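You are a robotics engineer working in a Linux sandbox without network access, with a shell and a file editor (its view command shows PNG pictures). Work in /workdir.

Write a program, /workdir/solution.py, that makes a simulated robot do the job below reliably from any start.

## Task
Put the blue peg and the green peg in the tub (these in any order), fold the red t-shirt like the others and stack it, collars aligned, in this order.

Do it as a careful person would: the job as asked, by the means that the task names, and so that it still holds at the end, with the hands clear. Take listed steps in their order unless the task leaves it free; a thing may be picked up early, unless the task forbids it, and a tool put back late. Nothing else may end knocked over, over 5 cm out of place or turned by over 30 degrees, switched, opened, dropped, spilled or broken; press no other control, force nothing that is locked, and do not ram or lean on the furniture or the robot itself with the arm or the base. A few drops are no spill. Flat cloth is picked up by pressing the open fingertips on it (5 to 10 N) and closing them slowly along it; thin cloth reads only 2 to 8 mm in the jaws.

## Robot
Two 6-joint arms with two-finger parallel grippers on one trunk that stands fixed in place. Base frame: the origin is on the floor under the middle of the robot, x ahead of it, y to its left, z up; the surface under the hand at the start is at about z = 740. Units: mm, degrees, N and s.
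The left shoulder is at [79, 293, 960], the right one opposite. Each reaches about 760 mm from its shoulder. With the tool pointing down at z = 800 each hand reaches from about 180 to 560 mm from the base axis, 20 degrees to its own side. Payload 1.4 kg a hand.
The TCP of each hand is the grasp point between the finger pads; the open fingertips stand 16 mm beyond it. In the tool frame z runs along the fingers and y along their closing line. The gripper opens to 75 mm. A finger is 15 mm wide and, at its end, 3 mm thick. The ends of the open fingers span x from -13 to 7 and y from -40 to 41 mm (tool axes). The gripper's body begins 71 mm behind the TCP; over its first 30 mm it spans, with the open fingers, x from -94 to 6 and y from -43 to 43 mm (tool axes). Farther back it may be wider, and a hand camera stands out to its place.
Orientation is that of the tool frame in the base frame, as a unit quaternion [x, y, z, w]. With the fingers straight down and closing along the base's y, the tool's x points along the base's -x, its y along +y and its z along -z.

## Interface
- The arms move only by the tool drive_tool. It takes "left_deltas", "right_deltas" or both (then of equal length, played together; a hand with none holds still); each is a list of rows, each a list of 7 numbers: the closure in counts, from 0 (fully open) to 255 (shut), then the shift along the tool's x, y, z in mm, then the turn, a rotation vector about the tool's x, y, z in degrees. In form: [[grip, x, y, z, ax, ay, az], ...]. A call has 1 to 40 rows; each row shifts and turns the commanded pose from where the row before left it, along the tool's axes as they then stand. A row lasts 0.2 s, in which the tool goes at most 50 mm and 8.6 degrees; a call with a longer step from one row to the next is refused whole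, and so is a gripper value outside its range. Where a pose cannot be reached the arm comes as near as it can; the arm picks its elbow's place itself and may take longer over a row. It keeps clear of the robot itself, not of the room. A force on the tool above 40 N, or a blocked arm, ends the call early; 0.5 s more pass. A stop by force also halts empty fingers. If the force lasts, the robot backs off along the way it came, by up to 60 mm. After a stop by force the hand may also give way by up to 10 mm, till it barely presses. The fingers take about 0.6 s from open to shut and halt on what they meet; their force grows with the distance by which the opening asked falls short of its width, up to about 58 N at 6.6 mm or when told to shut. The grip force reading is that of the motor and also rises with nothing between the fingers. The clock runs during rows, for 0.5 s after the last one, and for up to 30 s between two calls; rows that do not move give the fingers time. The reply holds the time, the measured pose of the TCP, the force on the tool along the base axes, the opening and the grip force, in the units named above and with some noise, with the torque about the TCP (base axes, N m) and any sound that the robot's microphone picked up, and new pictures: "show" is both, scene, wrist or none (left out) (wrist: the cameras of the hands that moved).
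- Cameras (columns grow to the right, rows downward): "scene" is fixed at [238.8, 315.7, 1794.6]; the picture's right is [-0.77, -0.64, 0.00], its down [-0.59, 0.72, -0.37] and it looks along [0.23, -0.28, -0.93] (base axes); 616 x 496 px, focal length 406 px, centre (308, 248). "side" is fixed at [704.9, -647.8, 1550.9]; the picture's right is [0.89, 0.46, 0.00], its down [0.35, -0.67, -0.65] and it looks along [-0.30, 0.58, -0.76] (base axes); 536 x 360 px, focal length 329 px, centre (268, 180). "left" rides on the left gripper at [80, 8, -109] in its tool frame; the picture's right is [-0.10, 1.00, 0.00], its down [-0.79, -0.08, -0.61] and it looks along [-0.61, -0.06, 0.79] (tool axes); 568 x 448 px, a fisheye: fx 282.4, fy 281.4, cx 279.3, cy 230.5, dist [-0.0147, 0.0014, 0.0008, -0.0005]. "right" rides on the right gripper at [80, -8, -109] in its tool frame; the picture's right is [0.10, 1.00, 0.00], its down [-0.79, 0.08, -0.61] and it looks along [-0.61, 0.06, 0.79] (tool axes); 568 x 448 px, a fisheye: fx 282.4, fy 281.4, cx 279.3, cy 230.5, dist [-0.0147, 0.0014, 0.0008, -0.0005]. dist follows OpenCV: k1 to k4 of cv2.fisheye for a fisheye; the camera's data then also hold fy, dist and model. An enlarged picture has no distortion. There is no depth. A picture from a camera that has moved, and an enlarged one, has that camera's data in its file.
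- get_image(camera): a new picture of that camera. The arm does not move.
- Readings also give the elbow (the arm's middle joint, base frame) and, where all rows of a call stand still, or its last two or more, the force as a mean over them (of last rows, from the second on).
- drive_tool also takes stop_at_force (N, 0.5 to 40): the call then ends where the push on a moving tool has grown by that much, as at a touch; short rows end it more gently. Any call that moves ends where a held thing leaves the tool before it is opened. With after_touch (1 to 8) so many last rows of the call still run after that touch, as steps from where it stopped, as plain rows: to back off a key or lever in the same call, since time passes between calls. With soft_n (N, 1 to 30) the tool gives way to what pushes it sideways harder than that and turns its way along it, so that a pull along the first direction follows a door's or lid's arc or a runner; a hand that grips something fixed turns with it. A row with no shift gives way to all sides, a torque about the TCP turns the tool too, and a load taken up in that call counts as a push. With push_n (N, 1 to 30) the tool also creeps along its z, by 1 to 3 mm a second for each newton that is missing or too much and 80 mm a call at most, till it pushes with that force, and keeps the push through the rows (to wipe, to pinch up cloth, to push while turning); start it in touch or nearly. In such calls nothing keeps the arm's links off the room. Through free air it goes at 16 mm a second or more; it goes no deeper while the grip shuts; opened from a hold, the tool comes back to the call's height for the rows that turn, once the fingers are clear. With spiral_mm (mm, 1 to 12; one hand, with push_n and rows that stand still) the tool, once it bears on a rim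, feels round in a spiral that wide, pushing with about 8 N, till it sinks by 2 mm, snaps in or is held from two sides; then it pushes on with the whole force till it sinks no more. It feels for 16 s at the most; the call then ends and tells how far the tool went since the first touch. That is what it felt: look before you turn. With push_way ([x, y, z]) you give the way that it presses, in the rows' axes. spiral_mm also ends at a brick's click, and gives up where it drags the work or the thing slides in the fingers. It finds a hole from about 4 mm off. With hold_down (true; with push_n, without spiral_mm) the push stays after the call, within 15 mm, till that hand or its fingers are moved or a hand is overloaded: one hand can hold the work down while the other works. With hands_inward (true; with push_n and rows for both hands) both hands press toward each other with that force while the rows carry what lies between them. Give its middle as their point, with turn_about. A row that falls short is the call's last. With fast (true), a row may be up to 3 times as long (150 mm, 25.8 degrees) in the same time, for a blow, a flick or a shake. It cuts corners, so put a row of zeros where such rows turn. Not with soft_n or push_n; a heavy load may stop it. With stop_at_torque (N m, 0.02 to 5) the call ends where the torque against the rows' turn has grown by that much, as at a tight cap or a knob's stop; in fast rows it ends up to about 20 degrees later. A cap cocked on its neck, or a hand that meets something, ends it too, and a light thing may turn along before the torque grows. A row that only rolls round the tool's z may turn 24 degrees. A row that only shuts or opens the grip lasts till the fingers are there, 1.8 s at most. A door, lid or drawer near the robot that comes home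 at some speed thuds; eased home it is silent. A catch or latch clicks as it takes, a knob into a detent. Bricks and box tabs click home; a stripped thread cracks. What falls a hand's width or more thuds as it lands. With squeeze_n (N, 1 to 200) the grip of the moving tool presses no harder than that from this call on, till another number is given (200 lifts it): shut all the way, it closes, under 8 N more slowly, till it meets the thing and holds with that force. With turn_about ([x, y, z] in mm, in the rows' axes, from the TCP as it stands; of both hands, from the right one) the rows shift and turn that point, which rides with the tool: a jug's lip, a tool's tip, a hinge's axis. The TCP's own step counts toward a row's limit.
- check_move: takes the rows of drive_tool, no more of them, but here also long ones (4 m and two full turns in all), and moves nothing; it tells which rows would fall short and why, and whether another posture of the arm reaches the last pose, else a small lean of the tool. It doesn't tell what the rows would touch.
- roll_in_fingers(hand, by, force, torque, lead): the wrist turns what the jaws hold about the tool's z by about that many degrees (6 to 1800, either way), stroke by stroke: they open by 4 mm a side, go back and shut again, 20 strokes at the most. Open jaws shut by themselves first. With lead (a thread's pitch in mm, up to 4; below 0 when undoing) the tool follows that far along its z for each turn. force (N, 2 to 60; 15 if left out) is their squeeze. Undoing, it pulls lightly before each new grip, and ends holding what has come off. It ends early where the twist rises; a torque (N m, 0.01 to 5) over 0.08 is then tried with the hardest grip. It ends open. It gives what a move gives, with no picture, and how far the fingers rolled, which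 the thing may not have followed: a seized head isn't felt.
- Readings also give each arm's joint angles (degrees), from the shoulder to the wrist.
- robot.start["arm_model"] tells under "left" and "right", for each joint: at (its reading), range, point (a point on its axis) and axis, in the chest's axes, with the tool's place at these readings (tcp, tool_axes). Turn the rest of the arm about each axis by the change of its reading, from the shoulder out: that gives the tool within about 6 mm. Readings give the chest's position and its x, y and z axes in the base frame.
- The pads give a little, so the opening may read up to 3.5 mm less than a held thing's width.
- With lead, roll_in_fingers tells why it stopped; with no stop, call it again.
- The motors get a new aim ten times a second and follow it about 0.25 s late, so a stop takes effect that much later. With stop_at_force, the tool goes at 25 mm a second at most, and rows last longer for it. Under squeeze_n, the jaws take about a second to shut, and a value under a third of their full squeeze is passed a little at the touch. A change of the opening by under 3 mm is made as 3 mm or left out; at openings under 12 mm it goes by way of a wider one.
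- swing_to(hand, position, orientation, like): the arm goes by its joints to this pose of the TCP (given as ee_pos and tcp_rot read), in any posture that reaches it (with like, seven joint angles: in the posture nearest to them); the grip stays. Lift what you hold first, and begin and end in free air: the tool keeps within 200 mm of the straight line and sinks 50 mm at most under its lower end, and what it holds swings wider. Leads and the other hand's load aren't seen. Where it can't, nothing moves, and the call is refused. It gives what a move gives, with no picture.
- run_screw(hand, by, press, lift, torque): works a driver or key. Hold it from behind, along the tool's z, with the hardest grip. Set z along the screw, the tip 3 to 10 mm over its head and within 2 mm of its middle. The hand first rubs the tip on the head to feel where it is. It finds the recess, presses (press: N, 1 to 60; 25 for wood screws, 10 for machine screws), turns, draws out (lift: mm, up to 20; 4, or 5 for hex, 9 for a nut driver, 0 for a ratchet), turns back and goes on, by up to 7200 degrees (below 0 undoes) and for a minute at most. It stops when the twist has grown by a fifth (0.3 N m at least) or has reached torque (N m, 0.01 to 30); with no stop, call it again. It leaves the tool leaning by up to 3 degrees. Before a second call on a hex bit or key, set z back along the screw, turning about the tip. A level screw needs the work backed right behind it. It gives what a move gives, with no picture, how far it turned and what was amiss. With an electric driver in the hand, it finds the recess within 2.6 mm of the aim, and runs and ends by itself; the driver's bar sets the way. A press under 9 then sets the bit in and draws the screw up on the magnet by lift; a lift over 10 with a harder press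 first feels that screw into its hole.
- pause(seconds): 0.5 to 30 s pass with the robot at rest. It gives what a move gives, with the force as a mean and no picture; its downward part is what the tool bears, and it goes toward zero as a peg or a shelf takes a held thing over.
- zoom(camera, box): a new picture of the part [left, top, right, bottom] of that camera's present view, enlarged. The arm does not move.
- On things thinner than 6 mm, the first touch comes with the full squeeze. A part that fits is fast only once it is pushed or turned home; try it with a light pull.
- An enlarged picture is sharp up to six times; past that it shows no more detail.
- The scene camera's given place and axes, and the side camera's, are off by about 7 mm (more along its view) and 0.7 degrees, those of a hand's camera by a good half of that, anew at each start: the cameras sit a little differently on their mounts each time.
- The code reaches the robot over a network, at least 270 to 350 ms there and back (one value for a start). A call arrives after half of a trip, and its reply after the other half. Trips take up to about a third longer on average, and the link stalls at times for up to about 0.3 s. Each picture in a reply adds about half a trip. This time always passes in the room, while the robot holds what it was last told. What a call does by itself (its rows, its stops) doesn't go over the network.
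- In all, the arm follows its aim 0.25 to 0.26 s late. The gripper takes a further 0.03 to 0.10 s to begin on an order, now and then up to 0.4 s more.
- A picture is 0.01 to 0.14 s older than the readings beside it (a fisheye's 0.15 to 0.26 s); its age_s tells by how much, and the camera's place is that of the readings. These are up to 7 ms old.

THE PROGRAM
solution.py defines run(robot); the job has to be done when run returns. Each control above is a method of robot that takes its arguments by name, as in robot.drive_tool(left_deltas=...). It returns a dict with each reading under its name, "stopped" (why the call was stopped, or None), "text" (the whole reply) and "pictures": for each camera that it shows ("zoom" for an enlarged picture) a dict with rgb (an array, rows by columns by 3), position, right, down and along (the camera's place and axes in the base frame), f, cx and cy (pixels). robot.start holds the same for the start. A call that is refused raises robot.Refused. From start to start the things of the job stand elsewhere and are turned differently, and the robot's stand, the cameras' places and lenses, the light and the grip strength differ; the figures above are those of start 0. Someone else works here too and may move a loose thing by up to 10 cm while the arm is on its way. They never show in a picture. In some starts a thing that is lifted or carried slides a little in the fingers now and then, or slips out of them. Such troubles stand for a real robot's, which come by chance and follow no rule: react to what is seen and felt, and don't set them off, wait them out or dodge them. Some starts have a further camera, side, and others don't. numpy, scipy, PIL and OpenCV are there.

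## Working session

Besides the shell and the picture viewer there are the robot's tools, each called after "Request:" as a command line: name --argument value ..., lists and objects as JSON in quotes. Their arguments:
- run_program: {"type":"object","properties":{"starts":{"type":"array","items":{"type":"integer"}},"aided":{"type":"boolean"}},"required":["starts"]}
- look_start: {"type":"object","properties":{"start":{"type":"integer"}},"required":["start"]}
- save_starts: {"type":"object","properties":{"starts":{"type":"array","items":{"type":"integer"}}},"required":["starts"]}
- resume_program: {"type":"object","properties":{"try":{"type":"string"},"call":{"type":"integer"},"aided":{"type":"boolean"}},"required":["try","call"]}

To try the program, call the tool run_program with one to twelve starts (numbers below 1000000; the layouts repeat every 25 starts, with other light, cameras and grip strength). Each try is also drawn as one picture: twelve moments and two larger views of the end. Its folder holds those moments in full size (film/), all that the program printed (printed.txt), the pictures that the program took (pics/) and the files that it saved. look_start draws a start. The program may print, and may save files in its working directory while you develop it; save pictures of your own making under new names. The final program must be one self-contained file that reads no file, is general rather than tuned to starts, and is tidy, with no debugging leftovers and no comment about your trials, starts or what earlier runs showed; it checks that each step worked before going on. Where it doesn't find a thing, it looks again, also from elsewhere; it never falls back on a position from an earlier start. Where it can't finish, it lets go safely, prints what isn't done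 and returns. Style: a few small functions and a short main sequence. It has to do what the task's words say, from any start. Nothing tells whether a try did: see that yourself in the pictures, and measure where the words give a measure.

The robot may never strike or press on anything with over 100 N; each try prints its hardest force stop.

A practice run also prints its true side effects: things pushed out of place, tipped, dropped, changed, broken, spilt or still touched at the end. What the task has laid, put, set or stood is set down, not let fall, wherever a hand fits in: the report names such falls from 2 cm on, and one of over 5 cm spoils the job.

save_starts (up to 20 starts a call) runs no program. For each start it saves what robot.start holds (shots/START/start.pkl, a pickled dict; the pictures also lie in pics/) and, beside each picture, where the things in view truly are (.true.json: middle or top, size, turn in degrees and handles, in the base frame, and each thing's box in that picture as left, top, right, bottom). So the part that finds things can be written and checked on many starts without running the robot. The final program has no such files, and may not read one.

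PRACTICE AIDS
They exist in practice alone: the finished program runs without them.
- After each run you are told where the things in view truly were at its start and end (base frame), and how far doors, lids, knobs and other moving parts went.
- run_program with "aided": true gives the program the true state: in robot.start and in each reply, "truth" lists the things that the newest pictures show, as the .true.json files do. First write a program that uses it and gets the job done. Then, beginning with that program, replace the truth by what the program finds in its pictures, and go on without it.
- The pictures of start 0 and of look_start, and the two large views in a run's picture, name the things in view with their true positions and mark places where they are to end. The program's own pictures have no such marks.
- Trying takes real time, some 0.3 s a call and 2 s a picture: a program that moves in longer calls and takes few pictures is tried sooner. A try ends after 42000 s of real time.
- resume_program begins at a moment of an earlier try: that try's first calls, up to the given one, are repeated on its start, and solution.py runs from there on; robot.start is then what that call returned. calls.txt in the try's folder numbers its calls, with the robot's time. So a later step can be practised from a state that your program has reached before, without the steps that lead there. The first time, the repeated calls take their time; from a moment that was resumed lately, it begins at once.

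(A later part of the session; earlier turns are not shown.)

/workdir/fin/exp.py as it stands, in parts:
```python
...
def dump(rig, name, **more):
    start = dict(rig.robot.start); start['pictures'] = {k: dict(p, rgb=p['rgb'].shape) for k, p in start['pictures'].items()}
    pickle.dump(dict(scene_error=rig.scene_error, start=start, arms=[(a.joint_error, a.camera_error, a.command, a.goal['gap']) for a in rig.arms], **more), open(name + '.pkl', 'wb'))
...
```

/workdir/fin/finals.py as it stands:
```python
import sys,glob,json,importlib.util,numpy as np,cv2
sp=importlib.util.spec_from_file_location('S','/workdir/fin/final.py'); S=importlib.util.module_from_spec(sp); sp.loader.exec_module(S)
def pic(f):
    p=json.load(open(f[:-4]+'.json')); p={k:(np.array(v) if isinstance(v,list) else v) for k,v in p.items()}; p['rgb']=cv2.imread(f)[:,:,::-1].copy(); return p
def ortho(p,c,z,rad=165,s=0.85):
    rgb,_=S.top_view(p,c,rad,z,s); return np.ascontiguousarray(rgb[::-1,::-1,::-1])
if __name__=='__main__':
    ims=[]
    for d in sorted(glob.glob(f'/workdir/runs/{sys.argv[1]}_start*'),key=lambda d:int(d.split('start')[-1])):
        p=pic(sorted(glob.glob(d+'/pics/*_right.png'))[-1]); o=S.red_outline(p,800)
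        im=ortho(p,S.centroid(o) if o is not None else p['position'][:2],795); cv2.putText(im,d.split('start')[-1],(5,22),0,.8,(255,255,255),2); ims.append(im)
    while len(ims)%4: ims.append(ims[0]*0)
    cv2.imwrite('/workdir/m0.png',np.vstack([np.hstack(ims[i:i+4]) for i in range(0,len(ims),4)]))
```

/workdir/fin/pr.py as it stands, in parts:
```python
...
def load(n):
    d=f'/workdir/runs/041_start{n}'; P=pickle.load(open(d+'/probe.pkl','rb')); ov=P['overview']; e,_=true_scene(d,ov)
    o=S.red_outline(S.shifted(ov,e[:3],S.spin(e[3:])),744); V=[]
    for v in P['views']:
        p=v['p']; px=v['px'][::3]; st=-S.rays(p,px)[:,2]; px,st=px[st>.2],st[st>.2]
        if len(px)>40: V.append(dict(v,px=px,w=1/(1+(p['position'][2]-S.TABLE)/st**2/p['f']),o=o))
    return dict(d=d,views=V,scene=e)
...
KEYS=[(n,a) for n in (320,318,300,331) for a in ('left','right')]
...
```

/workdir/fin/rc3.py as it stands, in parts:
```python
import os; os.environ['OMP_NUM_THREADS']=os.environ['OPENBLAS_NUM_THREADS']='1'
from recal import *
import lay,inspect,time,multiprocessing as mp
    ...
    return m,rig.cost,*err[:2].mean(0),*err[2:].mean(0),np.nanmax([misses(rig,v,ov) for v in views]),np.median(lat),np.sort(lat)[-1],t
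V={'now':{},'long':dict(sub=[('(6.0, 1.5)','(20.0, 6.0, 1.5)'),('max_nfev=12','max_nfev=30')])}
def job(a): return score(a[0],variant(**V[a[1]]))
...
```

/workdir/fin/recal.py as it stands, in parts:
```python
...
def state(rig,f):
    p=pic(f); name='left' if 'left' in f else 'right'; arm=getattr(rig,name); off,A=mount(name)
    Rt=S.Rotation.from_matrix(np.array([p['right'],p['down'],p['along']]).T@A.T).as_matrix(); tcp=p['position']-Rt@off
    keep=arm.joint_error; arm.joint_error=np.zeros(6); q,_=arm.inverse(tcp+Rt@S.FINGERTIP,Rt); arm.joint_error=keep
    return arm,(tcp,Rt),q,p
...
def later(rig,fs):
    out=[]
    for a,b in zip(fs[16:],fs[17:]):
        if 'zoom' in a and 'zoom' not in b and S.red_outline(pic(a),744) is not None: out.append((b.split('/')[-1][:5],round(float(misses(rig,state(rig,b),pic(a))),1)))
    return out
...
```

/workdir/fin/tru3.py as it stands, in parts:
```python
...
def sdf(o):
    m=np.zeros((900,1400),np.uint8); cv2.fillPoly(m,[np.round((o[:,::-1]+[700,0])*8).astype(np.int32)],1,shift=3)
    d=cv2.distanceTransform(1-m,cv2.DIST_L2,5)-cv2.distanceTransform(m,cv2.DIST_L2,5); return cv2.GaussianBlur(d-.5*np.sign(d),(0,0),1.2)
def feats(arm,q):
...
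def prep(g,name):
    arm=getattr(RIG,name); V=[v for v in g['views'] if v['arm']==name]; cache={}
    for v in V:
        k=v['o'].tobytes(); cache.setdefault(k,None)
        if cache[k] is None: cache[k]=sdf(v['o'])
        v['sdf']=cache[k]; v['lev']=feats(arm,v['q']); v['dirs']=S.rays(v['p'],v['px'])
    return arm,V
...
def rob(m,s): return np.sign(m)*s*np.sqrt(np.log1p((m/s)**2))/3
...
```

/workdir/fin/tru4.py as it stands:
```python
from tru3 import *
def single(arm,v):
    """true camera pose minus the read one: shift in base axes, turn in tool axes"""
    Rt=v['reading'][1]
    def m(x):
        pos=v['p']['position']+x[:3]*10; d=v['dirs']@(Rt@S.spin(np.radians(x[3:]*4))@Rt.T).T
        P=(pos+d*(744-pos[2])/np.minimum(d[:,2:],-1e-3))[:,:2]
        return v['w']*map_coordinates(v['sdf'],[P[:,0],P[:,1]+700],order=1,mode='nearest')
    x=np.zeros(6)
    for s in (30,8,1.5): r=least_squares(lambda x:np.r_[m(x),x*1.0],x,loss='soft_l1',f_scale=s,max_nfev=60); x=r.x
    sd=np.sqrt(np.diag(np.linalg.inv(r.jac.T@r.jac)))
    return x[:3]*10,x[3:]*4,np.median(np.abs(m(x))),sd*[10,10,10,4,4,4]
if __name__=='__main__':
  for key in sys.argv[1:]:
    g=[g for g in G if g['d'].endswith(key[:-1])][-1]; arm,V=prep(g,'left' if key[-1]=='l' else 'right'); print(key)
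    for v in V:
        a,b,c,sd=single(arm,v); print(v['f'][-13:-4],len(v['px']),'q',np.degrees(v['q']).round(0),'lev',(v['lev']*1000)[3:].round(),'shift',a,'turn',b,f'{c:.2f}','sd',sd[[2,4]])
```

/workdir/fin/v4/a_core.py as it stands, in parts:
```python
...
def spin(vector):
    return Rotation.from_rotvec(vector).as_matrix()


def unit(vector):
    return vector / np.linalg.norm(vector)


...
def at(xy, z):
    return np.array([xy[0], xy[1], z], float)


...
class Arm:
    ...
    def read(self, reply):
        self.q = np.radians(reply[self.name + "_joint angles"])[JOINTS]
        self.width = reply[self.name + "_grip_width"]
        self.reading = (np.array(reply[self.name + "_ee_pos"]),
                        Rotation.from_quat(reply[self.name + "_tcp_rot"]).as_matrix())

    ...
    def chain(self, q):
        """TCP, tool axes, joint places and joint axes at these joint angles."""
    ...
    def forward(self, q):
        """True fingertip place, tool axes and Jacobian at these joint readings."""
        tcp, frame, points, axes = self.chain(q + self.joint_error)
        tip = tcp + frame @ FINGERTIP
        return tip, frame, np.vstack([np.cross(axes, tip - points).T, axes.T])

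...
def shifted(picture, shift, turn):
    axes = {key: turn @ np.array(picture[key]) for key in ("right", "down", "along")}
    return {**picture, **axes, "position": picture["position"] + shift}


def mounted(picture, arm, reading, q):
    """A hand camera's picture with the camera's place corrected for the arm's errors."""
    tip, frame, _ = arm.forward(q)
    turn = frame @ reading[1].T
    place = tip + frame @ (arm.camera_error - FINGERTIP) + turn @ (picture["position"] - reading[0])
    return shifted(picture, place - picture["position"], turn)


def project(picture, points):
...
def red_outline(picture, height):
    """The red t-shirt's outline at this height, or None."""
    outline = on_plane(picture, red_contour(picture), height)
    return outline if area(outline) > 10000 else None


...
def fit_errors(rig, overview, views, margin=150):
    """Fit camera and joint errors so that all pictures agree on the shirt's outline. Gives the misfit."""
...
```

```bash
cd /workdir/fin; sed -i 's/return cv2.GaussianBlur(d-.5\*np.sign(d),(0,0),1.2)/return cv2.GaussianBlur(d-.5*np.sign(d),(0,0),1.2).astype(float)/' tru3.py; time python3 pr2.py
python3 - <<'E'
s=open('rc3.py').read()
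s=s.replace("from recal import *","import tru\nfrom recal import *")
s=s.replace("V={'now':{},'long':dict(sub=[('(6.0, 1.5)','(20.0, 6.0, 1.5)'),('max_nfev=12','max_nfev=30')])}",
"F=('np.sign(distance), (0, 0), 1)','np.sign(distance), (0, 0), 1).astype(float)')\nV={'now':{},'f64':dict(sub=[F,('(6.0, 1.5)','(20.0, 6.0, 1.5)')])}")
open('rc3.py','w').write(s)
E
time python3 rc3.py
```

```text
(320, 'left') [1206, 1188, 1148, 1106, 1103, 1125, 1158, 900, 1017]
(320, 'right') [799, 768, 764, 769, 760, 780, 744, 638, 662]
(318, 'left') [1142, 1131, 1078, 1003, 1001, 1014, 1031, 711, 842]
(318, 'right') [580, 549, 535, 518, 518, 538, 489, 422, 415]
(300, 'left') [1046, 1033, 967, 920, 918, 956, 953, 770, 764]
(300, 'right') [1339, 1290, 1254, 1266, 1249, 1305, 1269, 1030, 1105]
(331, 'left') [399, 398, 371, 396, 368, 397, 307, 344, 245]
(331, 'right') [387, 383, 367, 381, 366, 378, 320, 334, 269]

320 l [ 0.3  2.  -1.7  2.6  0.9 -0.2 -1.7  2.   1.9]
320 r [-2.6  4.9 -4.3  2.3  0.4  0.1  0.8 -0.6  0.4]
318 l [-0.1  4.5 -4.1  1.9  0.6  0.7  0.2  0.6  0.1]
318 r [ 0.1  4.2 -1.5  0.1  0.8  0.2 -1.2 -0.8 -3.9]
300 l [-2.9  5.2 -4.3  2.  -0.7 -1.3 -1.3  0.5  1.7]
300 r [ 0.4  5.  -5.6  1.7  1.  -0.2  0.6  0.1  0.1]
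331 l [ 0.6  3.  -1.9 -0.   0.5  0.2  2.   0.9 -2.7]
331 r [ 0.2  2.4 -0.5 -0.4 -0.1 -1.2  0.5 -0.2 -2.8]
g1 g2 g3 g4
320 l [-0.4  2.2 -3.4  2.9  0.6 -0.5 -1.4  2.5  2.5 -0.5 -0.3  1.3 -0.8]
320 r [-2.3  5.4 -5.2  2.4  0.3  0.1  0.9 -1.   0.5 -0.4  1.8  0.4 -0.4]
318 l [-0.6  2.6 -5.   2.2  0.3  0.4  0.   0.9  1.6  0.2  0.3  1.2 -1.8]
318 r [ 0.2  3.  -2.1  0.2  0.8  0.2 -0.9 -1.  -2.9 -0.1  0.2  1.   0.1]
300 l [-2.7  3.7 -5.9  2.4 -0.7 -1.4 -0.9  0.7  3.  -0.2  0.1  1.3 -0.4]
300 r [ 0.4  4.5 -6.6  2.   1.  -0.2  0.7 -0.2  0.9 -0.5  2.   0.4 -0.2]
331 l [ 0.7  1.1 -0.7 -0.1  0.5  0.2  1.9  1.1 -2.   0.6 -0.1  0.2 -0.2]
331 r [ 0.3  0.9  0.3 -0.4 -0.1 -1.2  0.7 -0.2 -2.3  0.5  0.1  0.1  0.2]
b3 b4 b5
320 l [-0.5  1.3 -3.6  3.2  0.7 -0.4 -1.5  2.3  3.   1.1 -0.5  0.3]
320 r [-2.2  5.2 -5.7  2.5  0.5  0.1  1.6 -0.7  0.9  0.6  0.6 -0.6]
318 l [-0.5  2.8 -5.2  2.4  0.4  0.5  0.   0.8  1.7  1.  -0.9  0.4]
318 r [ 0.4  3.6 -2.5  0.3  0.8  0.2 -0.5 -0.9 -3.2  0.7  0.5 -0.1]
300 l [-2.8  3.9 -5.9  2.5 -0.7 -1.4 -0.8  0.5  2.9  1.1 -0.1  0.2]
300 r [ 0.6  4.9 -6.8  2.   1.1 -0.1  1.1  0.   0.7  0.6  0.4 -0.5]
331 l [ 0.6  3.1 -1.7 -0.1  0.5  0.2  2.   0.9 -2.8 -0.1  0.  -0.1]
331 r [ 0.3  2.5 -0.5 -0.5 -0.1 -1.2  0.7 -0.1 -2.8 -0.1  0.3 -0.2]
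r0 r1 r2 g1 g2 g3 g4 b3 b4 b5 d0 d1 d2 d3 d4 d5
320 l [-0.7  1.9 -4.2  2.9  0.6 -0.6 -1.2  2.3  2.7  0.7  1.2 -0.3 -0.5 -0.6  1.4 -0.6  0.3 -0.2  0.7 -1.3 -0.4 -0.5 -0.6 -1.2 -1.4]
320 r [-2.1  4.  -5.2  2.2  0.3  0.2  0.9 -1.   0.9 -0.2  2.7  0.2  0.1  1.1  1.3 -1.8 -0.1  1.7 -1.3 -0.7 -0.1 -0.2 -0.3 -0.8 -1.3]
318 l [-1.   2.  -6.1  2.4  0.2  0.3  0.3  0.2  2.2 -0.3  1.1 -0.1  0.5  0.3  1.1 -2.   0.5  0.7 -0.1 -1.2 -0.3  0.1 -0.5 -1.1 -1.9]
318 r [ 0.3  1.9 -2.   0.3  0.7  0.1 -1.  -1.1 -2.4 -0.6  1.   0.2  0.2 -0.3  0.9 -1.6  0.1  1.3 -0.1 -0.8 -0.3 -0.1 -0.4 -0.6  0. ]
300 l [-2.7  3.  -6.4  2.4 -0.8 -1.3 -0.8  0.5  3.2 -0.7  1.4  0.2  0.4 -1.2  1.9 -1.5  0.2  0.6 -0.2 -0.7 -0.2 -0.  -0.6 -1.7 -1.3]
300 r [ 0.7  2.9 -5.7  1.7  1.1 -0.1  0.4 -0.5  1.1 -2.1  2.7  0.1 -0.2  1.3  0.8 -1.3 -0.1  1.6 -0.7 -0.4 -0.1  0.  -0.5 -0.7 -0.8]
331 l [ 0.7 -0.  -0.3 -0.1  0.6  0.2  1.7  1.  -1.7  0.5  0.6 -0.2  0.9 -0.6  0.2 -0.2  0.1  0.1 -0.3 -0.5 -0.2  0.1 -0.5 -0.8 -1.1]
331 r [ 0.3  0.2  0.4 -0.3 -0.2 -1.3  0.5 -0.3 -1.8 -0.1 -0.3 -0.1  0.7  0.   0.1 -1.2 -0.   0.6 -0.1 -0.4 -0.2  0.1 -0.4 -0.9  0.1]
misfit cost hem dx dy  cuffs dx dy  worstview later-median later-max secs
034_start276   0.8 352.4 -13.1  -2.3  -2.5  -2.0   2.8   3.8  14.2   1.5 |   0.6 328.5 -13.0  -5.8  -1.8  -4.2   2.7   2.9  10.9   1.6 |
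034_start278   0.6 127.1   4.3   5.2  14.8   3.6   2.2   2.1  14.0   1.6 |   0.5 117.5   0.8   6.2  13.4   3.7   1.9   2.2  13.8   1.4 |
034_start280   0.7 170.1  -3.5  -3.9   9.4  -3.4   4.5   2.8   6.0   1.6 |   0.5 126.6  -0.1   5.7  11.6   3.5   2.1   1.5   3.8   1.7 |
034_start281   0.4  68.0   0.5   2.1  10.9   2.5   2.5   2.1   4.1   1.5 |   0.4  64.0   2.2   2.8  11.8   3.2   2.1   1.9   4.3   1.4 |
034_start283   0.5 127.1  -1.2   4.5  10.3   4.1   4.6   3.0   8.4   1.5 |   0.4 112.0  -2.5   7.3   8.8   5.8   3.0   2.9   7.4   1.6 |
034_start284   0.5 100.7   2.4   5.2  14.9   1.6   2.2   2.5   6.8   1.5 |   0.4  90.2   4.7   1.9  17.0   0.1   2.1   1.9   2.7   1.6 |
034_start287   0.6 226.9 -11.0  -3.5   1.2  -3.1   2.6   3.6   8.8   1.6 |   0.5 206.3  -3.9  -2.2   4.5  -2.3   1.9   1.9   7.3   1.7 |
034_start289   0.5 107.1 -10.1  -2.5  -1.2   0.0   2.4   1.7   4.8   1.6 |   0.4  94.5 -12.2  -0.6  -2.5   1.3   2.4   1.4   4.4   1.6 |
034_start290   0.6 206.0  -3.4  -2.9   4.1  -2.3   3.0   2.8   6.3   1.5 |   0.5 189.7  -6.6  -5.7   3.4  -3.1   2.7   1.9   6.2   1.5 |
034_start291   0.6 125.1  -5.3   0.3   6.0   0.6   3.6   2.0   3.4   1.5 |   0.4  97.1  -7.1  -5.5   4.0  -2.1   3.3   1.8   3.1   1.4 |
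034_start294   0.5 114.0  -6.1  -5.1   7.8  -0.4   2.5   2.6  10.2   1.5 |   0.4 103.2  -3.0  -1.5   9.9   0.6   2.8   1.9   9.2   1.4 |
034_start299   0.7 164.1  -1.7  10.2  12.6   7.6   2.8   2.2   7.4   1.4 |   0.4 127.7   8.9  10.2  19.9   7.5   2.4   2.2   6.7   1.4 |
038_start300   0.6 287.9 -12.6  -1.0  -2.9  -1.5   4.4   3.1   6.5   1.4 |   0.5 260.7 -11.6  -0.9  -2.8  -1.8   2.5   2.9   3.9   1.7 |
038_start301   0.8 406.6 -17.1   0.9  -3.2  -1.1   3.1   2.8   5.8   1.4 |   0.6 384.4 -13.1  -4.4  -0.8  -3.4   2.9   2.7   6.3   1.7 |
038_start302   0.9 172.8   0.5  -0.8  11.9   2.1   4.4   2.3   6.8   1.5 |   0.6 127.1   3.5 -12.8  13.9  -4.7   2.7   1.8   3.0   1.6 |
038_start303   0.7 189.3  -4.4  -0.1  11.0  -0.3   4.7   3.0   9.6   1.4 |   0.5 165.1  -2.3   3.2  11.7   2.1   2.4   2.1   7.6   1.4 |
038_start304   0.6 130.4 -12.4   2.4  -3.1   1.8   2.9   1.9   5.2   1.4 |   0.5 116.0  -7.0  -0.4  -0.0   0.8   2.7   1.6   7.5   1.6 |
038_start305   0.7 196.1   0.2  -2.2  10.7  -0.9   3.9   5.1   8.8   1.4 |   0.5 169.2   1.0   6.2  10.4   3.3   2.0   3.8   6.9   1.3 |
038_start306   0.6 115.6  -3.4   4.3  10.7   4.4   4.2   2.7   4.0   1.4 |   0.4  77.4   0.7   3.5  11.5   2.6   1.7   1.6   4.0   1.3 |
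038_start307   0.5 102.0  -2.8  -3.6   8.6  -0.5   2.1   3.5   3.7   1.4 |   0.5  90.9  -4.5  -1.9   8.8   0.2   2.3   1.5   4.1   1.4 |
038_start308   0.7 121.5  -2.5   3.5   9.3   2.9   4.7   3.1   8.1   1.4 |   0.5  98.1  -1.7  11.3   9.0   7.3   2.6   3.5   6.3   1.5 |
038_start309   0.5 172.7   2.8  -1.3  16.0  -1.0  22.0   2.2   4.7   1.5 |   0.5 153.1   8.6  -2.6  20.0  -2.4  24.9   2.0   5.2   2.0 |
038_start310   0.5  97.7  -4.1  -3.5   7.4  -1.5   2.3   2.0   9.2   1.6 |   0.5  91.3  -2.4  -2.6   7.8  -0.7   2.3   2.1   7.8   1.6 |
038_start311   0.7 215.1  -7.4   2.2   5.5   2.6   6.5   4.7  11.9   1.4 |   0.5 188.5 -10.6  11.1   2.0   6.6   3.3   4.2   7.1   1.6 |
039_start305   0.7 195.6  -1.2  -2.5   9.5  -1.2   3.7   3.5   7.5   1.5 |   0.5 167.6   1.0   5.9  10.4   3.0   2.0   1.7   6.0   1.3 |
039_start312   0.5 101.2  -8.4   0.2   1.8  -0.6   2.4   2.0  10.6   1.4 |   0.4  90.1  -8.2  -2.9   2.0  -2.4   1.8   1.6  11.5   1.4 |
039_start313   0.9 182.6  -6.4   4.1   8.4   4.4   5.3   4.4   7.0   1.5 |   0.6 136.5  -1.4  -2.5  11.2   0.1   2.8   2.8   5.0   1.5 |
039_start314   0.5  96.6 -12.1  -1.0  -1.7   0.2   2.3   1.5  15.2   1.7 |   0.5  88.3  -8.9  -0.0  -0.3   1.1   2.9   1.2  12.9   1.5 |
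039_start315   0.5 110.9  -6.9  -0.2   5.2  -0.0   4.3   2.2   5.3   1.6 |   0.4  94.4  -6.4  -4.8   4.1  -2.1   2.9   1.9   3.6   1.8 |
039_start316   0.7 124.7  -5.4   3.4   9.6   5.4   4.1   2.3   5.6   1.7 |   0.5 101.3  -5.9  -3.8   7.0   0.6   2.5   1.7   4.1   1.6 |
039_start317   0.8 184.4 -14.7   5.8  -1.2   7.3   4.7   3.6   8.0   1.7 |   0.5 141.3 -11.1   4.0  -2.1   4.3   3.0   2.1   5.2   2.0 |
039_start318   0.8 265.5  -7.8   7.1   1.8   4.8   7.0   3.6  48.5   1.6 |   0.6 226.9 -14.4   8.4  -5.5   4.7   4.3   2.4  42.4   1.8 |
039_start319   0.6 115.4   0.6   3.8  10.2   2.9   2.1   1.5   3.9   1.7 |   0.4  90.8  -2.6   0.7  10.1   0.5   2.6   1.9   3.3   1.6 |
039_start320   0.7 227.1 -25.4   3.1  -9.1   7.8   7.7  27.5  35.1   1.6 |   0.5 150.4 -26.7   5.2 -14.4   4.8   3.9  20.1  47.3   2.1 |
039_start321   0.6 150.4  -3.9  -4.0   9.4  -2.0   3.2   2.3   5.4   1.6 |   0.5 111.0   1.2  -8.9  13.9  -3.2   2.4   2.0   7.2   1.6 |
039_start331   0.3  73.3   0.9  -2.2  11.8  -0.2   1.6   1.4   6.3   1.6 |   0.3  70.1   0.7   0.1  11.8   0.8   1.5   1.6   5.7   1.5 |
real	0m36.895s
user	1m12.107s
sys	0m0.207s

real	1m31.663s
user	2m54.811s
sys	0m6.052s
```

```bash
cd /workdir/fin; python3 pr.py >/dev/null; cat > pr3.py <<'E'
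from pr import *
R=pickle.load(open('pr.pkl','rb'))
import matplotlib; matplotlib.use('Agg'); import matplotlib.pyplot as plt
E
python3 pr3.py; cat > pr3.py <<'E'
from pr import *
R=pickle.load(open('pr.pkl','rb'))
for key in [(320,'left'),(300,'right')]:
  print(key); arm=getattr(RIG,key[1]); arm.joint_error=np.zeros(6)
  for r in sorted([r for r in R[key] if not r['again']],key=lambda r:r['q'][1]-r['q'][2]):
    w=r['R']@np.radians(r['turn']); dt=r['shift']+np.cross(w,r['reading'][0]-r['cam']); tcp,fr,P,A=arm.chain(r['q']); J=np.vstack([np.cross(A,tcp-P).T,A.T])
    h=S.unit(S.at(tcp[:2]-arm.base,0)); B=np.array([h,np.cross(S.UP,h),S.UP])
    print(np.degrees(r['q']).round(0),f"lean {np.degrees(np.arccos(-fr[2,2])):3.0f}",'tcp',(B@dt).round(),'turn',np.degrees(B@w),'dq',np.degrees(np.linalg.solve(J,np.r_[dt,w])),f"{r['c']:.2f}")
print(arm.points,arm.axes,arm.tcp,np.degrees(arm.zero))
E
python3 pr3.py
```

```text
(320, 'left')
[-22. -25. 158.  18.  70. -94.] lean  35 tcp [ -2. -12. -19.] turn [ 1.1  6.1 -0.5] dq [ 5.1  7.1 -1.9 -0.3  3.5  3.5] 0.15
[ -3.  -6. 149.  -2.  93.  -2.] lean  40 tcp [ -3.  -2. -11.] turn [ 2.1  7.8 -0.5] dq [ 1.5  5.4 -6.   8.5  2.1 -0.4] 0.11
[ 27. -10. 131.  50.  98. -52.] lean  12 tcp [ 3. 11. -4.] turn [ 3.3  6.  -1.7] dq [-1.7  6.2 -3.8  3.7  1.2 -3.6] 0.17
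[ 42.   2. 142. -14. 113. -46.] lean  54 tcp [ -1.  10. -21.] turn [4.2 6.4 0.3] dq [-0.8  4.7 -2.8  4.4  1.2 -2.4] 0.09
[ -2.   7. 137.  15.  84. -44.] lean  22 tcp [ 1. -0. -8.] turn [ 1.9  7.  -0.4] dq [ 0.9  6.2 -6.9  7.7  1.7 -0.1] 0.19
[ 11.   3. 132.  13.  84.  30.] lean  32 tcp [ -0.   7. -16.] turn [ 1.8  6.5 -0.8] dq [-0.1  5.9 -5.2  5.8  1.7 -2.1] 0.20
[ 46.   9. 133.  30.  84. -85.] lean   9 tcp [-7. 21. -4.] turn [ 3.5  6.7 -1.2] dq [-2.7  4.3 -4.5  7.6  2.3 -4.2] 0.19
[ 33.  11. 131.  19.  73. -60.] lean  25 tcp [-11.  12. -12.] turn [ 2.1  5.8 -0.4] dq [-1.1  3.6 -3.   5.8  1.7 -2.2] 0.18
[ 45.  10. 128.  15. 101. -68.] lean  29 tcp [ -6.  17. -15.] turn [ 3.   6.8 -1. ] dq [-2.3  4.  -3.   5.6 -0.1 -3.7] 0.15
[ 15.  18. 123.  -6.  89.  26.] lean  46 tcp [ -6.   4. -20.] turn [2.2 7.2 0. ] dq [ 0.4  3.5 -4.7  8.3  2.  -1.5] 0.07
[ 21.  19. 118.  29.  85. -85.] lean  16 tcp [-3.  7. -8.] turn [ 2.2  6.8 -1.9] dq [-0.5  4.7 -6.4  8.9  1.  -2.8] 0.16
[ 15.  20. 115.  15.  73.  30.] lean  35 tcp [  7.   3. -10.] turn [3.2 8.6 0. ] dq [  1.6   6.3 -10.8  12.8   4.8  -1. ] 0.31
[ 58.  24. 118.  -8. 109. -66.] lean  48 tcp [ -8.  19. -23.] turn [3.6 5.8 0.7] dq [-1.7  3.  -1.2  3.8  1.  -2.6] 0.09
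[  6.  20. 114.  15.  87.  12.] lean  31 tcp [ -5.  -1. -10.] turn [ 1.7  6.7 -0.3] dq [ 1.   3.9 -5.8  8.5  2.1 -0.4] 0.10
[ 27.  15. 107.  54.  88. -24.] lean   5 tcp [-2. 13. -2.] turn [ 2.3  6.7 -1.5] dq [-1.1  5.8 -6.2  7.3  1.8 -2.7] 0.18
[ 36.  27. 118.  12.  52.  12.] lean  44 tcp [ 93. -25. -43.] turn [ 8.  17.9 -5. ] dq [ 12.4  25.5 -38.6  26.7  14.7   2. ] 0.65
[ 16.  22. 111.  25.  94. -45.] lean  23 tcp [-1.  3. -8.] turn [ 2.4  7.4 -1.1] dq [ 0.1  5.6 -7.8  9.7  1.  -1.6] 0.29
[ -4.  21. 106.  23.  74. -81.] lean  33 tcp [  1.  -4. -15.] turn [ 1.6  6.9 -1.1] dq [ 1.1  5.5 -7.4  9.1  1.4 -0.9] 0.16
[ 45.  25. 101.  13. 118.  29.] lean  48 tcp [ -4.  14. -22.] turn [4.3 7.6 0.6] dq [-0.5  5.2 -5.4  7.1  2.6 -2.4] 0.21
[ 43.  23.  93.  51.  97. -54.] lean  14 tcp [-3. 15. -5.] turn [ 3.2  6.4 -1. ] dq [-1.2  4.8 -5.8  7.5  1.7 -2.6] 0.17
[14. 25. 92. 59. 87.  3.] lean   4 tcp [-0.  9.  1.] turn [ 2.1  6.7 -1.5] dq [-0.2  6.3 -8.7  9.2  2.1 -1.8] 0.19
[ 7. 31. 87. 56. 93. -9.] lean   7 tcp [-0.  0.  0.] turn [ 2.   6.3 -1.6] dq [ 0.8  5.9 -8.6  9.   1.6 -1. ] 0.20
[34. 35. 88. 49. 94.  9.] lean   9 tcp [-7. 14. -2.] turn [ 2.5  6.7 -1.4] dq [-0.8  4.8 -7.1  8.8  2.1 -2.6] 0.14
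[-10.  34.  82.  40.  77.   7.] lean  27 tcp [-3. -8. -6.] turn [ 1.5  6.2 -0.7] dq [ 1.7  4.8 -7.8  9.   2.2  0.1] 0.10
[ -6.  37.  81.  31.  59. -94.] lean  42 tcp [  2.  -6. -15.] turn [ 1.3  6.8 -0.4] dq [ 1.2  5.8 -9.7 10.8  2.1 -0.3] 0.15
[35. 41. 85. 22. 99. 12.] lean  34 tcp [ -7.   7. -18.] turn [4.6 6.9 1.2] dq [ 0.9  5.1 -6.9  8.8  4.8 -0.7] 0.09
[ 50.  43.  70.  64.  88. -13.] lean   3 tcp [-6. 20. -1.] turn [ 2.7  6.6 -1.4] dq [-1.4  5.7 -8.8  9.7  2.4 -3. ] 0.12
[  5.  42.  68.  40.  72. -30.] lean  35 tcp [-4. -2. -6.] turn [2.9 6.2 0.2] dq [ 1.3  5.1 -9.8 10.9  3.5 -0.4] 0.12
[ 40.  48.  63.  66.  86. -29.] lean   6 tcp [-4. 15. -3.] turn [ 2.2  6.5 -1.8] dq [ -1.    6.8 -10.7  10.7   1.9  -2.9] 0.17
[  9.  52.  64.  48.  77. -29.] lean  21 tcp [-6.  2. -4.] turn [ 1.9  6.  -0.7] dq [ 0.5  5.3 -9.6 10.5  1.9 -0.9] 0.13
[ 29.  50.  60.  69.  91. -42.] lean   2 tcp [-3. 10.  0.] turn [ 2.4  6.3 -1.3] dq [ -0.4   6.8 -11.4  11.    1.9  -1.8] 0.15
[ -3.  57.  53.  69.  90. -20.] lean   2 tcp [-5. -5.  2.] turn [ 1.6  5.5 -1.2] dq [  1.1   6.4 -11.6  10.8   1.4  -0.1] 0.16
[15. 55. 44. 74. 89.  9.] lean   7 tcp [-9.  5. -5.] turn [ 2.8  6.5 -1.3] dq [  0.5   7.7 -13.1  11.8   2.8  -1.2] 0.12
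[ 21.  61.  40.  68.  88. -60.] lean  10 tcp [-21.   8. -24.] turn [ 2.6 10.  -1. ] dq [ -0.1   9.5 -13.4  14.    1.7  -1.4] 0.12
(300, 'right')
[ 32. -19. 146.  18.  89. -52.] lean  35 tcp [  1. -11.  -9.] turn [-2.1  2.9 -0.3] dq [-1.6  3.6 -1.2  0.8  0.7 -2.1] 0.22
[ 26.  -8. 150.  -0.  96. -61.] lean  38 tcp [  2.  -5. -11.] turn [-1.8  3.  -0.1] dq [-0.5  4.2 -1.9  0.9  0.7 -1.1] 0.17
[  8.   1. 138.  19.  99. -42.] lean  24 tcp [   4.  267. -156.] turn [ 15.2 -12.8  36.2] dq [ 46.5  15.8  28.  -57.   -7.7  14.4] 0.17
[-21.   7. 134.  21.  69. -29.] lean  27 tcp [ 0.  9. -9.] turn [-1.   3.7  0.9] dq [ 2.8  3.7 -2.6  2.   2.   1.4] 0.17
[ -6.   8. 133.  19.  73. -19.] lean  26 tcp [ 1.  3. -8.] turn [-1.3  3.5  0.7] dq [ 1.5  3.7 -3.   2.6  1.8  0.2] 0.13
[ 39.   7. 130.  15.  87. -71.] lean  29 tcp [ -3. -12.  -8.] turn [-2.6  2.2  0.1] dq [-1.1  1.7 -0.8  1.5  1.6 -2.1] 0.20
[ 12.   4. 123.  34. 101. -31.] lean  21 tcp [-6.  1. 10.] turn [-3.3  1.6  0.4] dq [ 2.  -0.1 -1.9  4.3  3.3  0.7] 0.29
[ 38.  12. 129.  32.  89. -82.] lean   8 tcp [  -0.   -6. -189.] turn [-0.  0. -0.] dq [ -1.1  27.1  19.4 -46.5  -0.1  -1.1] 0.00
[  9.  15. 128. -13.  93.  28.] lean  51 tcp [-1.  1. -9.] turn [-1.   4.7 -0.7] dq [ 0.7  1.9 -3.7  6.5  1.8  0.1] 0.10
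[  5.  10. 119.  46.  93.  19.] lean   6 tcp [ 3. -0. -4.] turn [-0.7  2.8  1.3] dq [ 0.5  3.6 -3.   2.2  0.7 -0.9] 0.10
[ 41.   6. 115.  47.  84. -90.] lean  14 tcp [ -2. -14.  -4.] turn [-2.8  2.4  0.6] dq [-1.3  1.8 -1.4  2.5  2.1 -2.4] 0.21
[ 26.  18. 121.  13. 124. -78.] lean  43 tcp [ -36.   61. -267.] turn [-0.  0. -0.] dq [ 11.5  33.4  26.6 -52.9   5.5  12.3] 0.03
[ 15.  18. 115.  27.  79. -22.] lean  23 tcp [-2. -2. -8.] turn [-2.   3.3  0.9] dq [ 0.7  2.9 -2.7  3.1  1.9 -1. ] 0.22
[ 56.  14. 108.  31.  79. -53.] lean  28 tcp [ -3. -12.  -6.] turn [-3.2  4.4  0.6] dq [-0.6  3.  -4.   5.9  2.3 -2.5] 0.15
[ 23.  24. 104.  32.  90. -37.] lean  20 tcp [-3. -3. -7.] turn [-1.6  3.   0.6] dq [ 0.2  2.3 -2.3  3.   1.2 -0.8] 0.14
[ -8.  27. 104.   6.  82. -57.] lean  44 tcp [-0. -2. -6.] turn [-1.8  3.3 -0.5] dq [ 0.4  2.  -3.6  5.2  1.9 -0.5] 0.16
[ 38.  22.  94.  50.  85. -57.] lean  14 tcp [-4. -8. -3.] turn [-2.3  2.4  1.1] dq [-0.3  1.4 -1.4  2.7  1.7 -1.8] 0.15
[ 31.  30. 100.  40.  80. -62.] lean  15 tcp [-4. -7. -2.] turn [-2.3  2.7  1. ] dq [-0.1  1.6 -2.1  3.5  2.  -1.6] 0.25
[ 58.  34.  91.  45.  82. -44.] lean  14 tcp [ 77.  69. -91.] turn [ -3.8 -10.3 -16.1] dq [ 11.   13.9   0.6 -28.5   9.1  26.1] 1.34
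[47. 29. 86. 45. 98. 15.] lean  22 tcp [-4. -9. -4.] turn [-2.3  2.7  0. ] dq [-0.3  1.7 -2.2  3.   2.  -1.1] 0.33
[24. 37. 85. 44. 78. 17.] lean  18 tcp [-5. -4. -6.] turn [-1.8  3.   1.1] dq [ 0.2  2.1 -2.5  3.5  1.8 -1.4] 0.20
[28. 41. 85. 21. 80. 11.] lean  34 tcp [-9.  0. -7.] turn [-1.9  3.1 -0.7] dq [ 0.7  0.5 -0.6  3.1  2.5  0.1] 0.19
[ 12.  38.  79.  57.  88. -15.] lean   6 tcp [-3. -2. -2.] turn [-1.8  3.1  0.5] dq [ 0.4  2.5 -3.5  4.2  1.7 -0.2] 0.21
[ 33.  41.  80.  11.  83. -31.] lean  48 tcp [ -5.  -2. -11.] turn [-2.2  3.3 -1.6] dq [ 0.7  1.6 -2.2  3.8  3.2 -0.1] 0.14
[ 37.  41.  76.  55.  83. -82.] lean  11 tcp [ 25. -10.  30.] turn [-2.5 -3.1  0.6] dq [-0.5  1.5 -8.9  4.7  2.5 -1.5] 0.15
[  2.  42.  68.  39.  78. -82.] lean  32 tcp [  4. -29.  18.] turn [-2.5  2.6 -3.2] dq [ -2.1   3.  -10.3  10.    2.7  -0.3] 0.44
[26. 43. 66. 67. 88. 21.] lean   4 tcp [-3. -4. -1.] turn [-2.1  2.3  1.1] dq [ 0.3  1.9 -2.9  3.3  2.2 -1. ] 0.18
[ 55.  44.  65.  62. 101. -45.] lean  14 tcp [  74.  106. -100.] turn [-22.3   1.6 -18.9] dq [ 19.1  40.3 -42.   12.5  27.7  34.5] 1.05
[ 47.  49.  69.  50.  86. -66.] lean  12 tcp [ 56. 133. -75.] turn [-23.7   1.3 -25.7] dq [ 24.7  27.5 -29.7   2.3  33.2  44.8] 1.49
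[ 45.  49.  62.  60.  96. -43.] lean  12 tcp [ 149.  198. -189.] turn [-34.3 -10.6 -33.4] dq [ 33.5  57.5 -53.2  -5.4  46.4  60. ] 0.99
[ -3.  57.  53.  69.  90. -20.] lean   1 tcp [-4.  5. -1.] turn [-1.4  3.   0.6] dq [ 1.1  3.1 -5.   4.9  1.3  0.5] 0.12
[ 22.  63.  38.  69.  93. -59.] lean  10 tcp [-6. -7. -2.] turn [-2.   3.4  0.3] dq [-0.1  3.8 -7.   6.6  1.6 -0.8] 0.31
[ 19.  69.  35.  76.  91. -36.] lean   1 tcp [-6. -1.  0.] turn [-1.8  3.   1. ] dq [ 0.5  3.6 -6.6  6.1  1.6 -0.5] 0.29
[ 27.  70.  28.  78.  92. -85.] lean   4 tcp [ -6. -18.  -1.] turn [2.9 2.4 0.6] dq [-2.8  0.4 -1.3  2.9 -3.3 -3.2] 1.20
[[  60.  -300.   919.1]
 [  76.8 -289.1  960. ]
 [ 146.7 -243.8 1210.5]
 [ 357.8 -106.9 1191.7]
 [ 391.6  -85.  1118.1]
 [ 359.  -106.5 1082.4]] [[ 0.   0.   1. ]
 [-0.5  0.8  0. ]
 [-0.5  0.8  0. ]
 [-0.5  0.8  0. ]
 [-0.8 -0.5 -0. ]
 [ 0.  -0.  -1. ]] [ 316.8 -107.3  950.8] [33.  18.4 89.6 71.3 90.5 32. ]Traceback (most recent call last):
  File "/workdir/fin/pr3.py", line 3, in <module>
    import matplotlib; matplotlib.use('Agg'); import matplotlib.pyplot as plt
    ^^^^^^^^^^^^^^^^^
ModuleNotFoundError: No module named 'matplotlib'
```

```bash
cd /workdir/fin; cat > pr4.py <<'E'
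from pr import *
SP=np.r_[np.radians([1,.5,.5,3,3,3]),2.5,2.5,2.5,20,20,20]
def miss2(arm,v,je,ce,t,cr):
    v2=dict(v); arm.joint_error=je; tip,frame,_=arm.forward(v['q']); turn=frame@S.spin(cr)@v['reading'][1].T
    pos=t+tip+frame@(ce-S.FINGERTIP)+frame@v['reading'][1].T@(v['p']['position']-v['reading'][0]); d=v['dirs']@turn.T
    P=(pos+d*(744-pos[2])/np.minimum(d[:,2:],-1e-3))[:,:2]
    return map_coordinates(v['sdf'],[P[:,0],P[:,1]+700],order=1,mode='nearest')
def parts(x,v,extra):
    e=x[:12]*SP; je=e[:6].copy(); cr=np.zeros(3)
    for k,val in zip(extra,x[12:]):
        j=int(k[1])
        if k[0]=='g': je[j]+=np.radians(val*(10 if j>2 else 3))*(v['lev'][j]-[0,.25,.23,-.03,0,0][j])
        if k[0]=='b': je[j]+=np.radians(val*.5)*np.tanh(v['lev'][j]/.01)
        if k[0]=='d': je[j]+=np.radians(val*.3)*np.tanh((v['q'][j]-v['q0'][j])/.02)
        if k[0]=='s': je[j]+=val*.01*(v['q'][j]-np.radians([20,35,90,45,90,0])[j])
        if k[0]=='r': cr[j]=np.radians(val*.3)
    return je,e[6:9],e[9:12],cr
def fit(arm,V,extra,x0=None):
    n=12+len(extra); M=lambda x:np.concatenate([v['w']*miss2(arm,v,*parts(x,v,extra)) for v in V])
    x=np.zeros(n) if x0 is None else np.r_[x0,np.zeros(n-len(x0))]
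    for s in (30,10,4,2,1,1,1)[0 if x0 is None else 4:]:
        w=1/np.sqrt(1+(M(x)/s)**2)/3
        x=least_squares(lambda x:np.r_[M(x)*w,x],x,max_nfev=3).x
    return x,np.sum(rob(M(x),1)**2)+x@x
SETS=['','r0 r1 r2','g1 g2','g3 g4','b3 b4 b5','d0 d1 d2 d3 d4 d5','s0 s1 s2 s3 s4 s5','r0 r1 r2 g1 g2 g3 g4 d0 d1 d2 d3 d4 d5']
def job(a):
    g=load(a[0]); arm,V=prep(g,a[1]); V=[v for v in V if not v['again']]; x,c=fit(arm,V,[]); out=[(x,c)]
    for s in SETS[1:]: out.append(fit(arm,V,s.split(),x))
    return out
if __name__=='__main__':
    import multiprocessing as mp
    with mp.Pool(2) as p: R=p.map(job,KEYS)
    for k,r in zip(KEYS,R): print(k,[round(c) for x,c in r])
    for i in (0,7):
        print(SETS[i])
        for k,r in zip(KEYS,R): e=r[i][0][:12]*SP; print(k[0],k[1][0],np.degrees(e[:6]),e[6:9],e[9:],r[i][0][12:])
    pickle.dump(R,open('pr4.pkl','wb'))
E
time python3 pr4.py
```

```text
(320, 'left') [466, 444, 451, 447, 459, 368, 431, 329]
(320, 'right') [330, 321, 317, 304, 310, 275, 295, 244]
(318, 'left') [555, 547, 504, 554, 554, 434, 464, 355]
(318, 'right') [411, 394, 398, 378, 381, 329, 363, 289]
(300, 'left') [546, 540, 526, 544, 542, 452, 501, 403]
(300, 'right') [899, 896, 888, 885, 883, 766, 862, 744]
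(331, 'left') [384, 384, 352, 384, 381, 291, 342, 248]
(331, 'right') [375, 367, 350, 363, 363, 293, 333, 248]

320 l [ 0.9  0.3  0.9  6.3  1.6 -0.8] [-2.9  0.8 -6.5] [32.3 -0.5 -5.5] []
320 r [0.6 0.8 0.2 4.5 1.  0.7] [ 4.  -2.2 -6.2] [22.6 -2.2 -3. ] []
318 l [0.2 0.8 1.1 3.  1.  1.2] [ 6.  -0.1 -7.4] [24.6 -3.3  5.4] []
318 r [ 0.5  0.8  1.1 -0.4  1.7  0.3] [ -3.1  -2.1 -14.6] [10.3  2.5  4.8] []
300 l [-0.4  0.6 -0.1  4.6 -1.1 -2.5] [-2.2  0.4 -3.1] [21.3  0.3 -3.9] []
300 r [ 0.2  0.6 -1.1  4.3  2.  -0.7] [ 2.2  2.3 -5.6] [14.3  5.4 -5.9] []
331 l [ 0.5  1.2 -0.1 -0.8  1.1  0.5] [ 7.7  3.4 -8.4] [2.3 0.9 5.7] []
331 r [ 0.2  1.   0.3 -1.5 -0.2 -2.5] [ 2.3 -0.7 -8.3] [0.8 0.5 5.9] []
r0 r1 r2 g1 g2 g3 g4 d0 d1 d2 d3 d4 d5
320 l [ 0.8 -0.1  0.7  6.6  1.6 -0.7] [-1.2 -0.6 -3.2] [31.6 -0.1 -5. ] [-1.  -0.6  0.1  0.9 -0.8  0.6  0.3 -0.6 -0.2 -0.1 -0.6 -0.9 -0.9]
320 r [ 0.7 -0.1  0.5  4.6  0.9  0.9] [ 5.3 -0.7 -2. ] [24.5 -2.4 -3. ] [ 0.9  0.5  0.1  0.9  0.2  0.4  0.9 -0.5 -0.2  0.  -0.5 -0.6 -0.3]
318 l [ 0.2 -0.6  1.1  4.3  1.   0.9] [ 5.6 -0.2 -6.6] [24.2 -3.3 -5.2] [ 0.1 -1.6  0.   1.6 -1.2  0.3 -0.8 -0.6 -0.3  0.1 -0.5 -0.8 -1.2]
318 r [ 0.4 -0.3  1.2  0.3  1.5  0.2] [-1.3 -1.7 -7.9] [11.1  3.2  4.5] [ 0.4 -0.6  0.2  0.7  0.3  0.4  0.2 -0.6 -0.2  0.1 -0.4 -0.8 -0.4]
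300 l [-0.4 -0.2 -0.1  5.3 -1.3 -2.3] [-1.9  0.3 -0.8] [20.7  0.4 -7.6] [-0.9 -0.4  0.   1.1 -0.8  0.4 -0.4 -0.3 -0.2  0.2 -0.6 -0.9 -0.4]
300 r [ 0.3 -0.3 -0.6  4.4  2.  -0.5] [ 2.8  2.2 -0.9] [15.3  5.8 -5.1] [ 0.2 -0.2 -0.3  0.9  0.   0.3  0.1 -0.5 -0.2  0.2 -0.4 -0.9 -0.3]
331 l [ 0.4 -0.2  0.2 -0.2  1.2  0.4] [ 6.2  3.3 -6.2] [ 2.1  0.5 -0.6] [ 0.4  0.5 -0.3  1.  -0.6  0.2 -0.  -0.4 -0.1  0.1 -0.5 -0.8 -0.8]
331 r [ 0.1 -0.5  0.9 -0.7 -0.3 -2.7] [ 2.5 -0.3 -5.2] [3.1 2.4 1.3] [ 0.3 -0.8 -0.1  1.   0.1 -0.  -0.3 -0.3 -0.2  0.1 -0.4 -1.   0.1]
real	0m26.616s
user	0m51.013s
sys	0m0.222s
```

```bash
cd /workdir/fin; cat > rc5.py <<'E'
import tru
from recal import *
tiles=[]
for d,pairs in (('039_start320',(('132','134'),('172','174'))),('039_start318',(('121','123'),('129','131')))):
    d='/workdir/runs/'+d; rig,ov,views,fs=load(d); S.fit_errors(rig,ov,views); print(later(rig,fs))
    for z,n in pairs:
        z=[f for f in fs if 'zoom' in f and f.split('/')[-1][:3]<n][-1]
        o=S.red_outline(S.shifted(pic(z),rig.scene_error[:3],S.spin(rig.scene_error[3:])),744)
        arm,rd,q,p=state(rig,d+f'/pics/{n}_left.png'); m=S.mounted(p,arm,rd,q); im=p['rgb'][:,:,::-1].copy()
        for u,v in S.project(m,np.c_[o,np.full(len(o),744)]): cv2.circle(im,(int(u),int(v)),1,(0,255,0),-1)
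        print(n,m['position'],arm.forward(q)[0],p['age_s']); tiles.append(im)
cv2.imwrite('/workdir/m1.png',np.vstack([np.hstack(tiles[:2]),np.hstack(tiles[2:])]))
E
python3 rc5.py
```

```text
[('049_r', 1.5), ('064_r', nan), ('070_l', 3.9), ('089_r', 2.0), ('102_r', nan), ('106_r', nan), ('134_l', 26.3), ('142_l', 45.6), ('150_l', 21.3), ('158_l', 20.7), ('166_l', 19.2), ('174_l', 44.9)]
134 [488.  -32.  829.8] [631.1 -11.2 797.2] 0.214
174 [483.8 -33.2 822.7] [627.4 -10.1 793.8] 0.218
[('052_r', 1.9), ('073_l', 3.0), ('089_r', 1.9), ('105_r', nan), ('123_l', 31.3), ('131_l', 41.9), ('141_r', 1.4), ('151_l', 1.4), ('166_l', 1.1), ('178_l', nan), ('199_r', nan), ('248_r', 28.5)]
123 [464.1 -58.2 811. ] [617.8 -53.  791.6] 0.219
131 [462.9 -59.4 815.3] [616.5 -51.  797.1] 0.2
```

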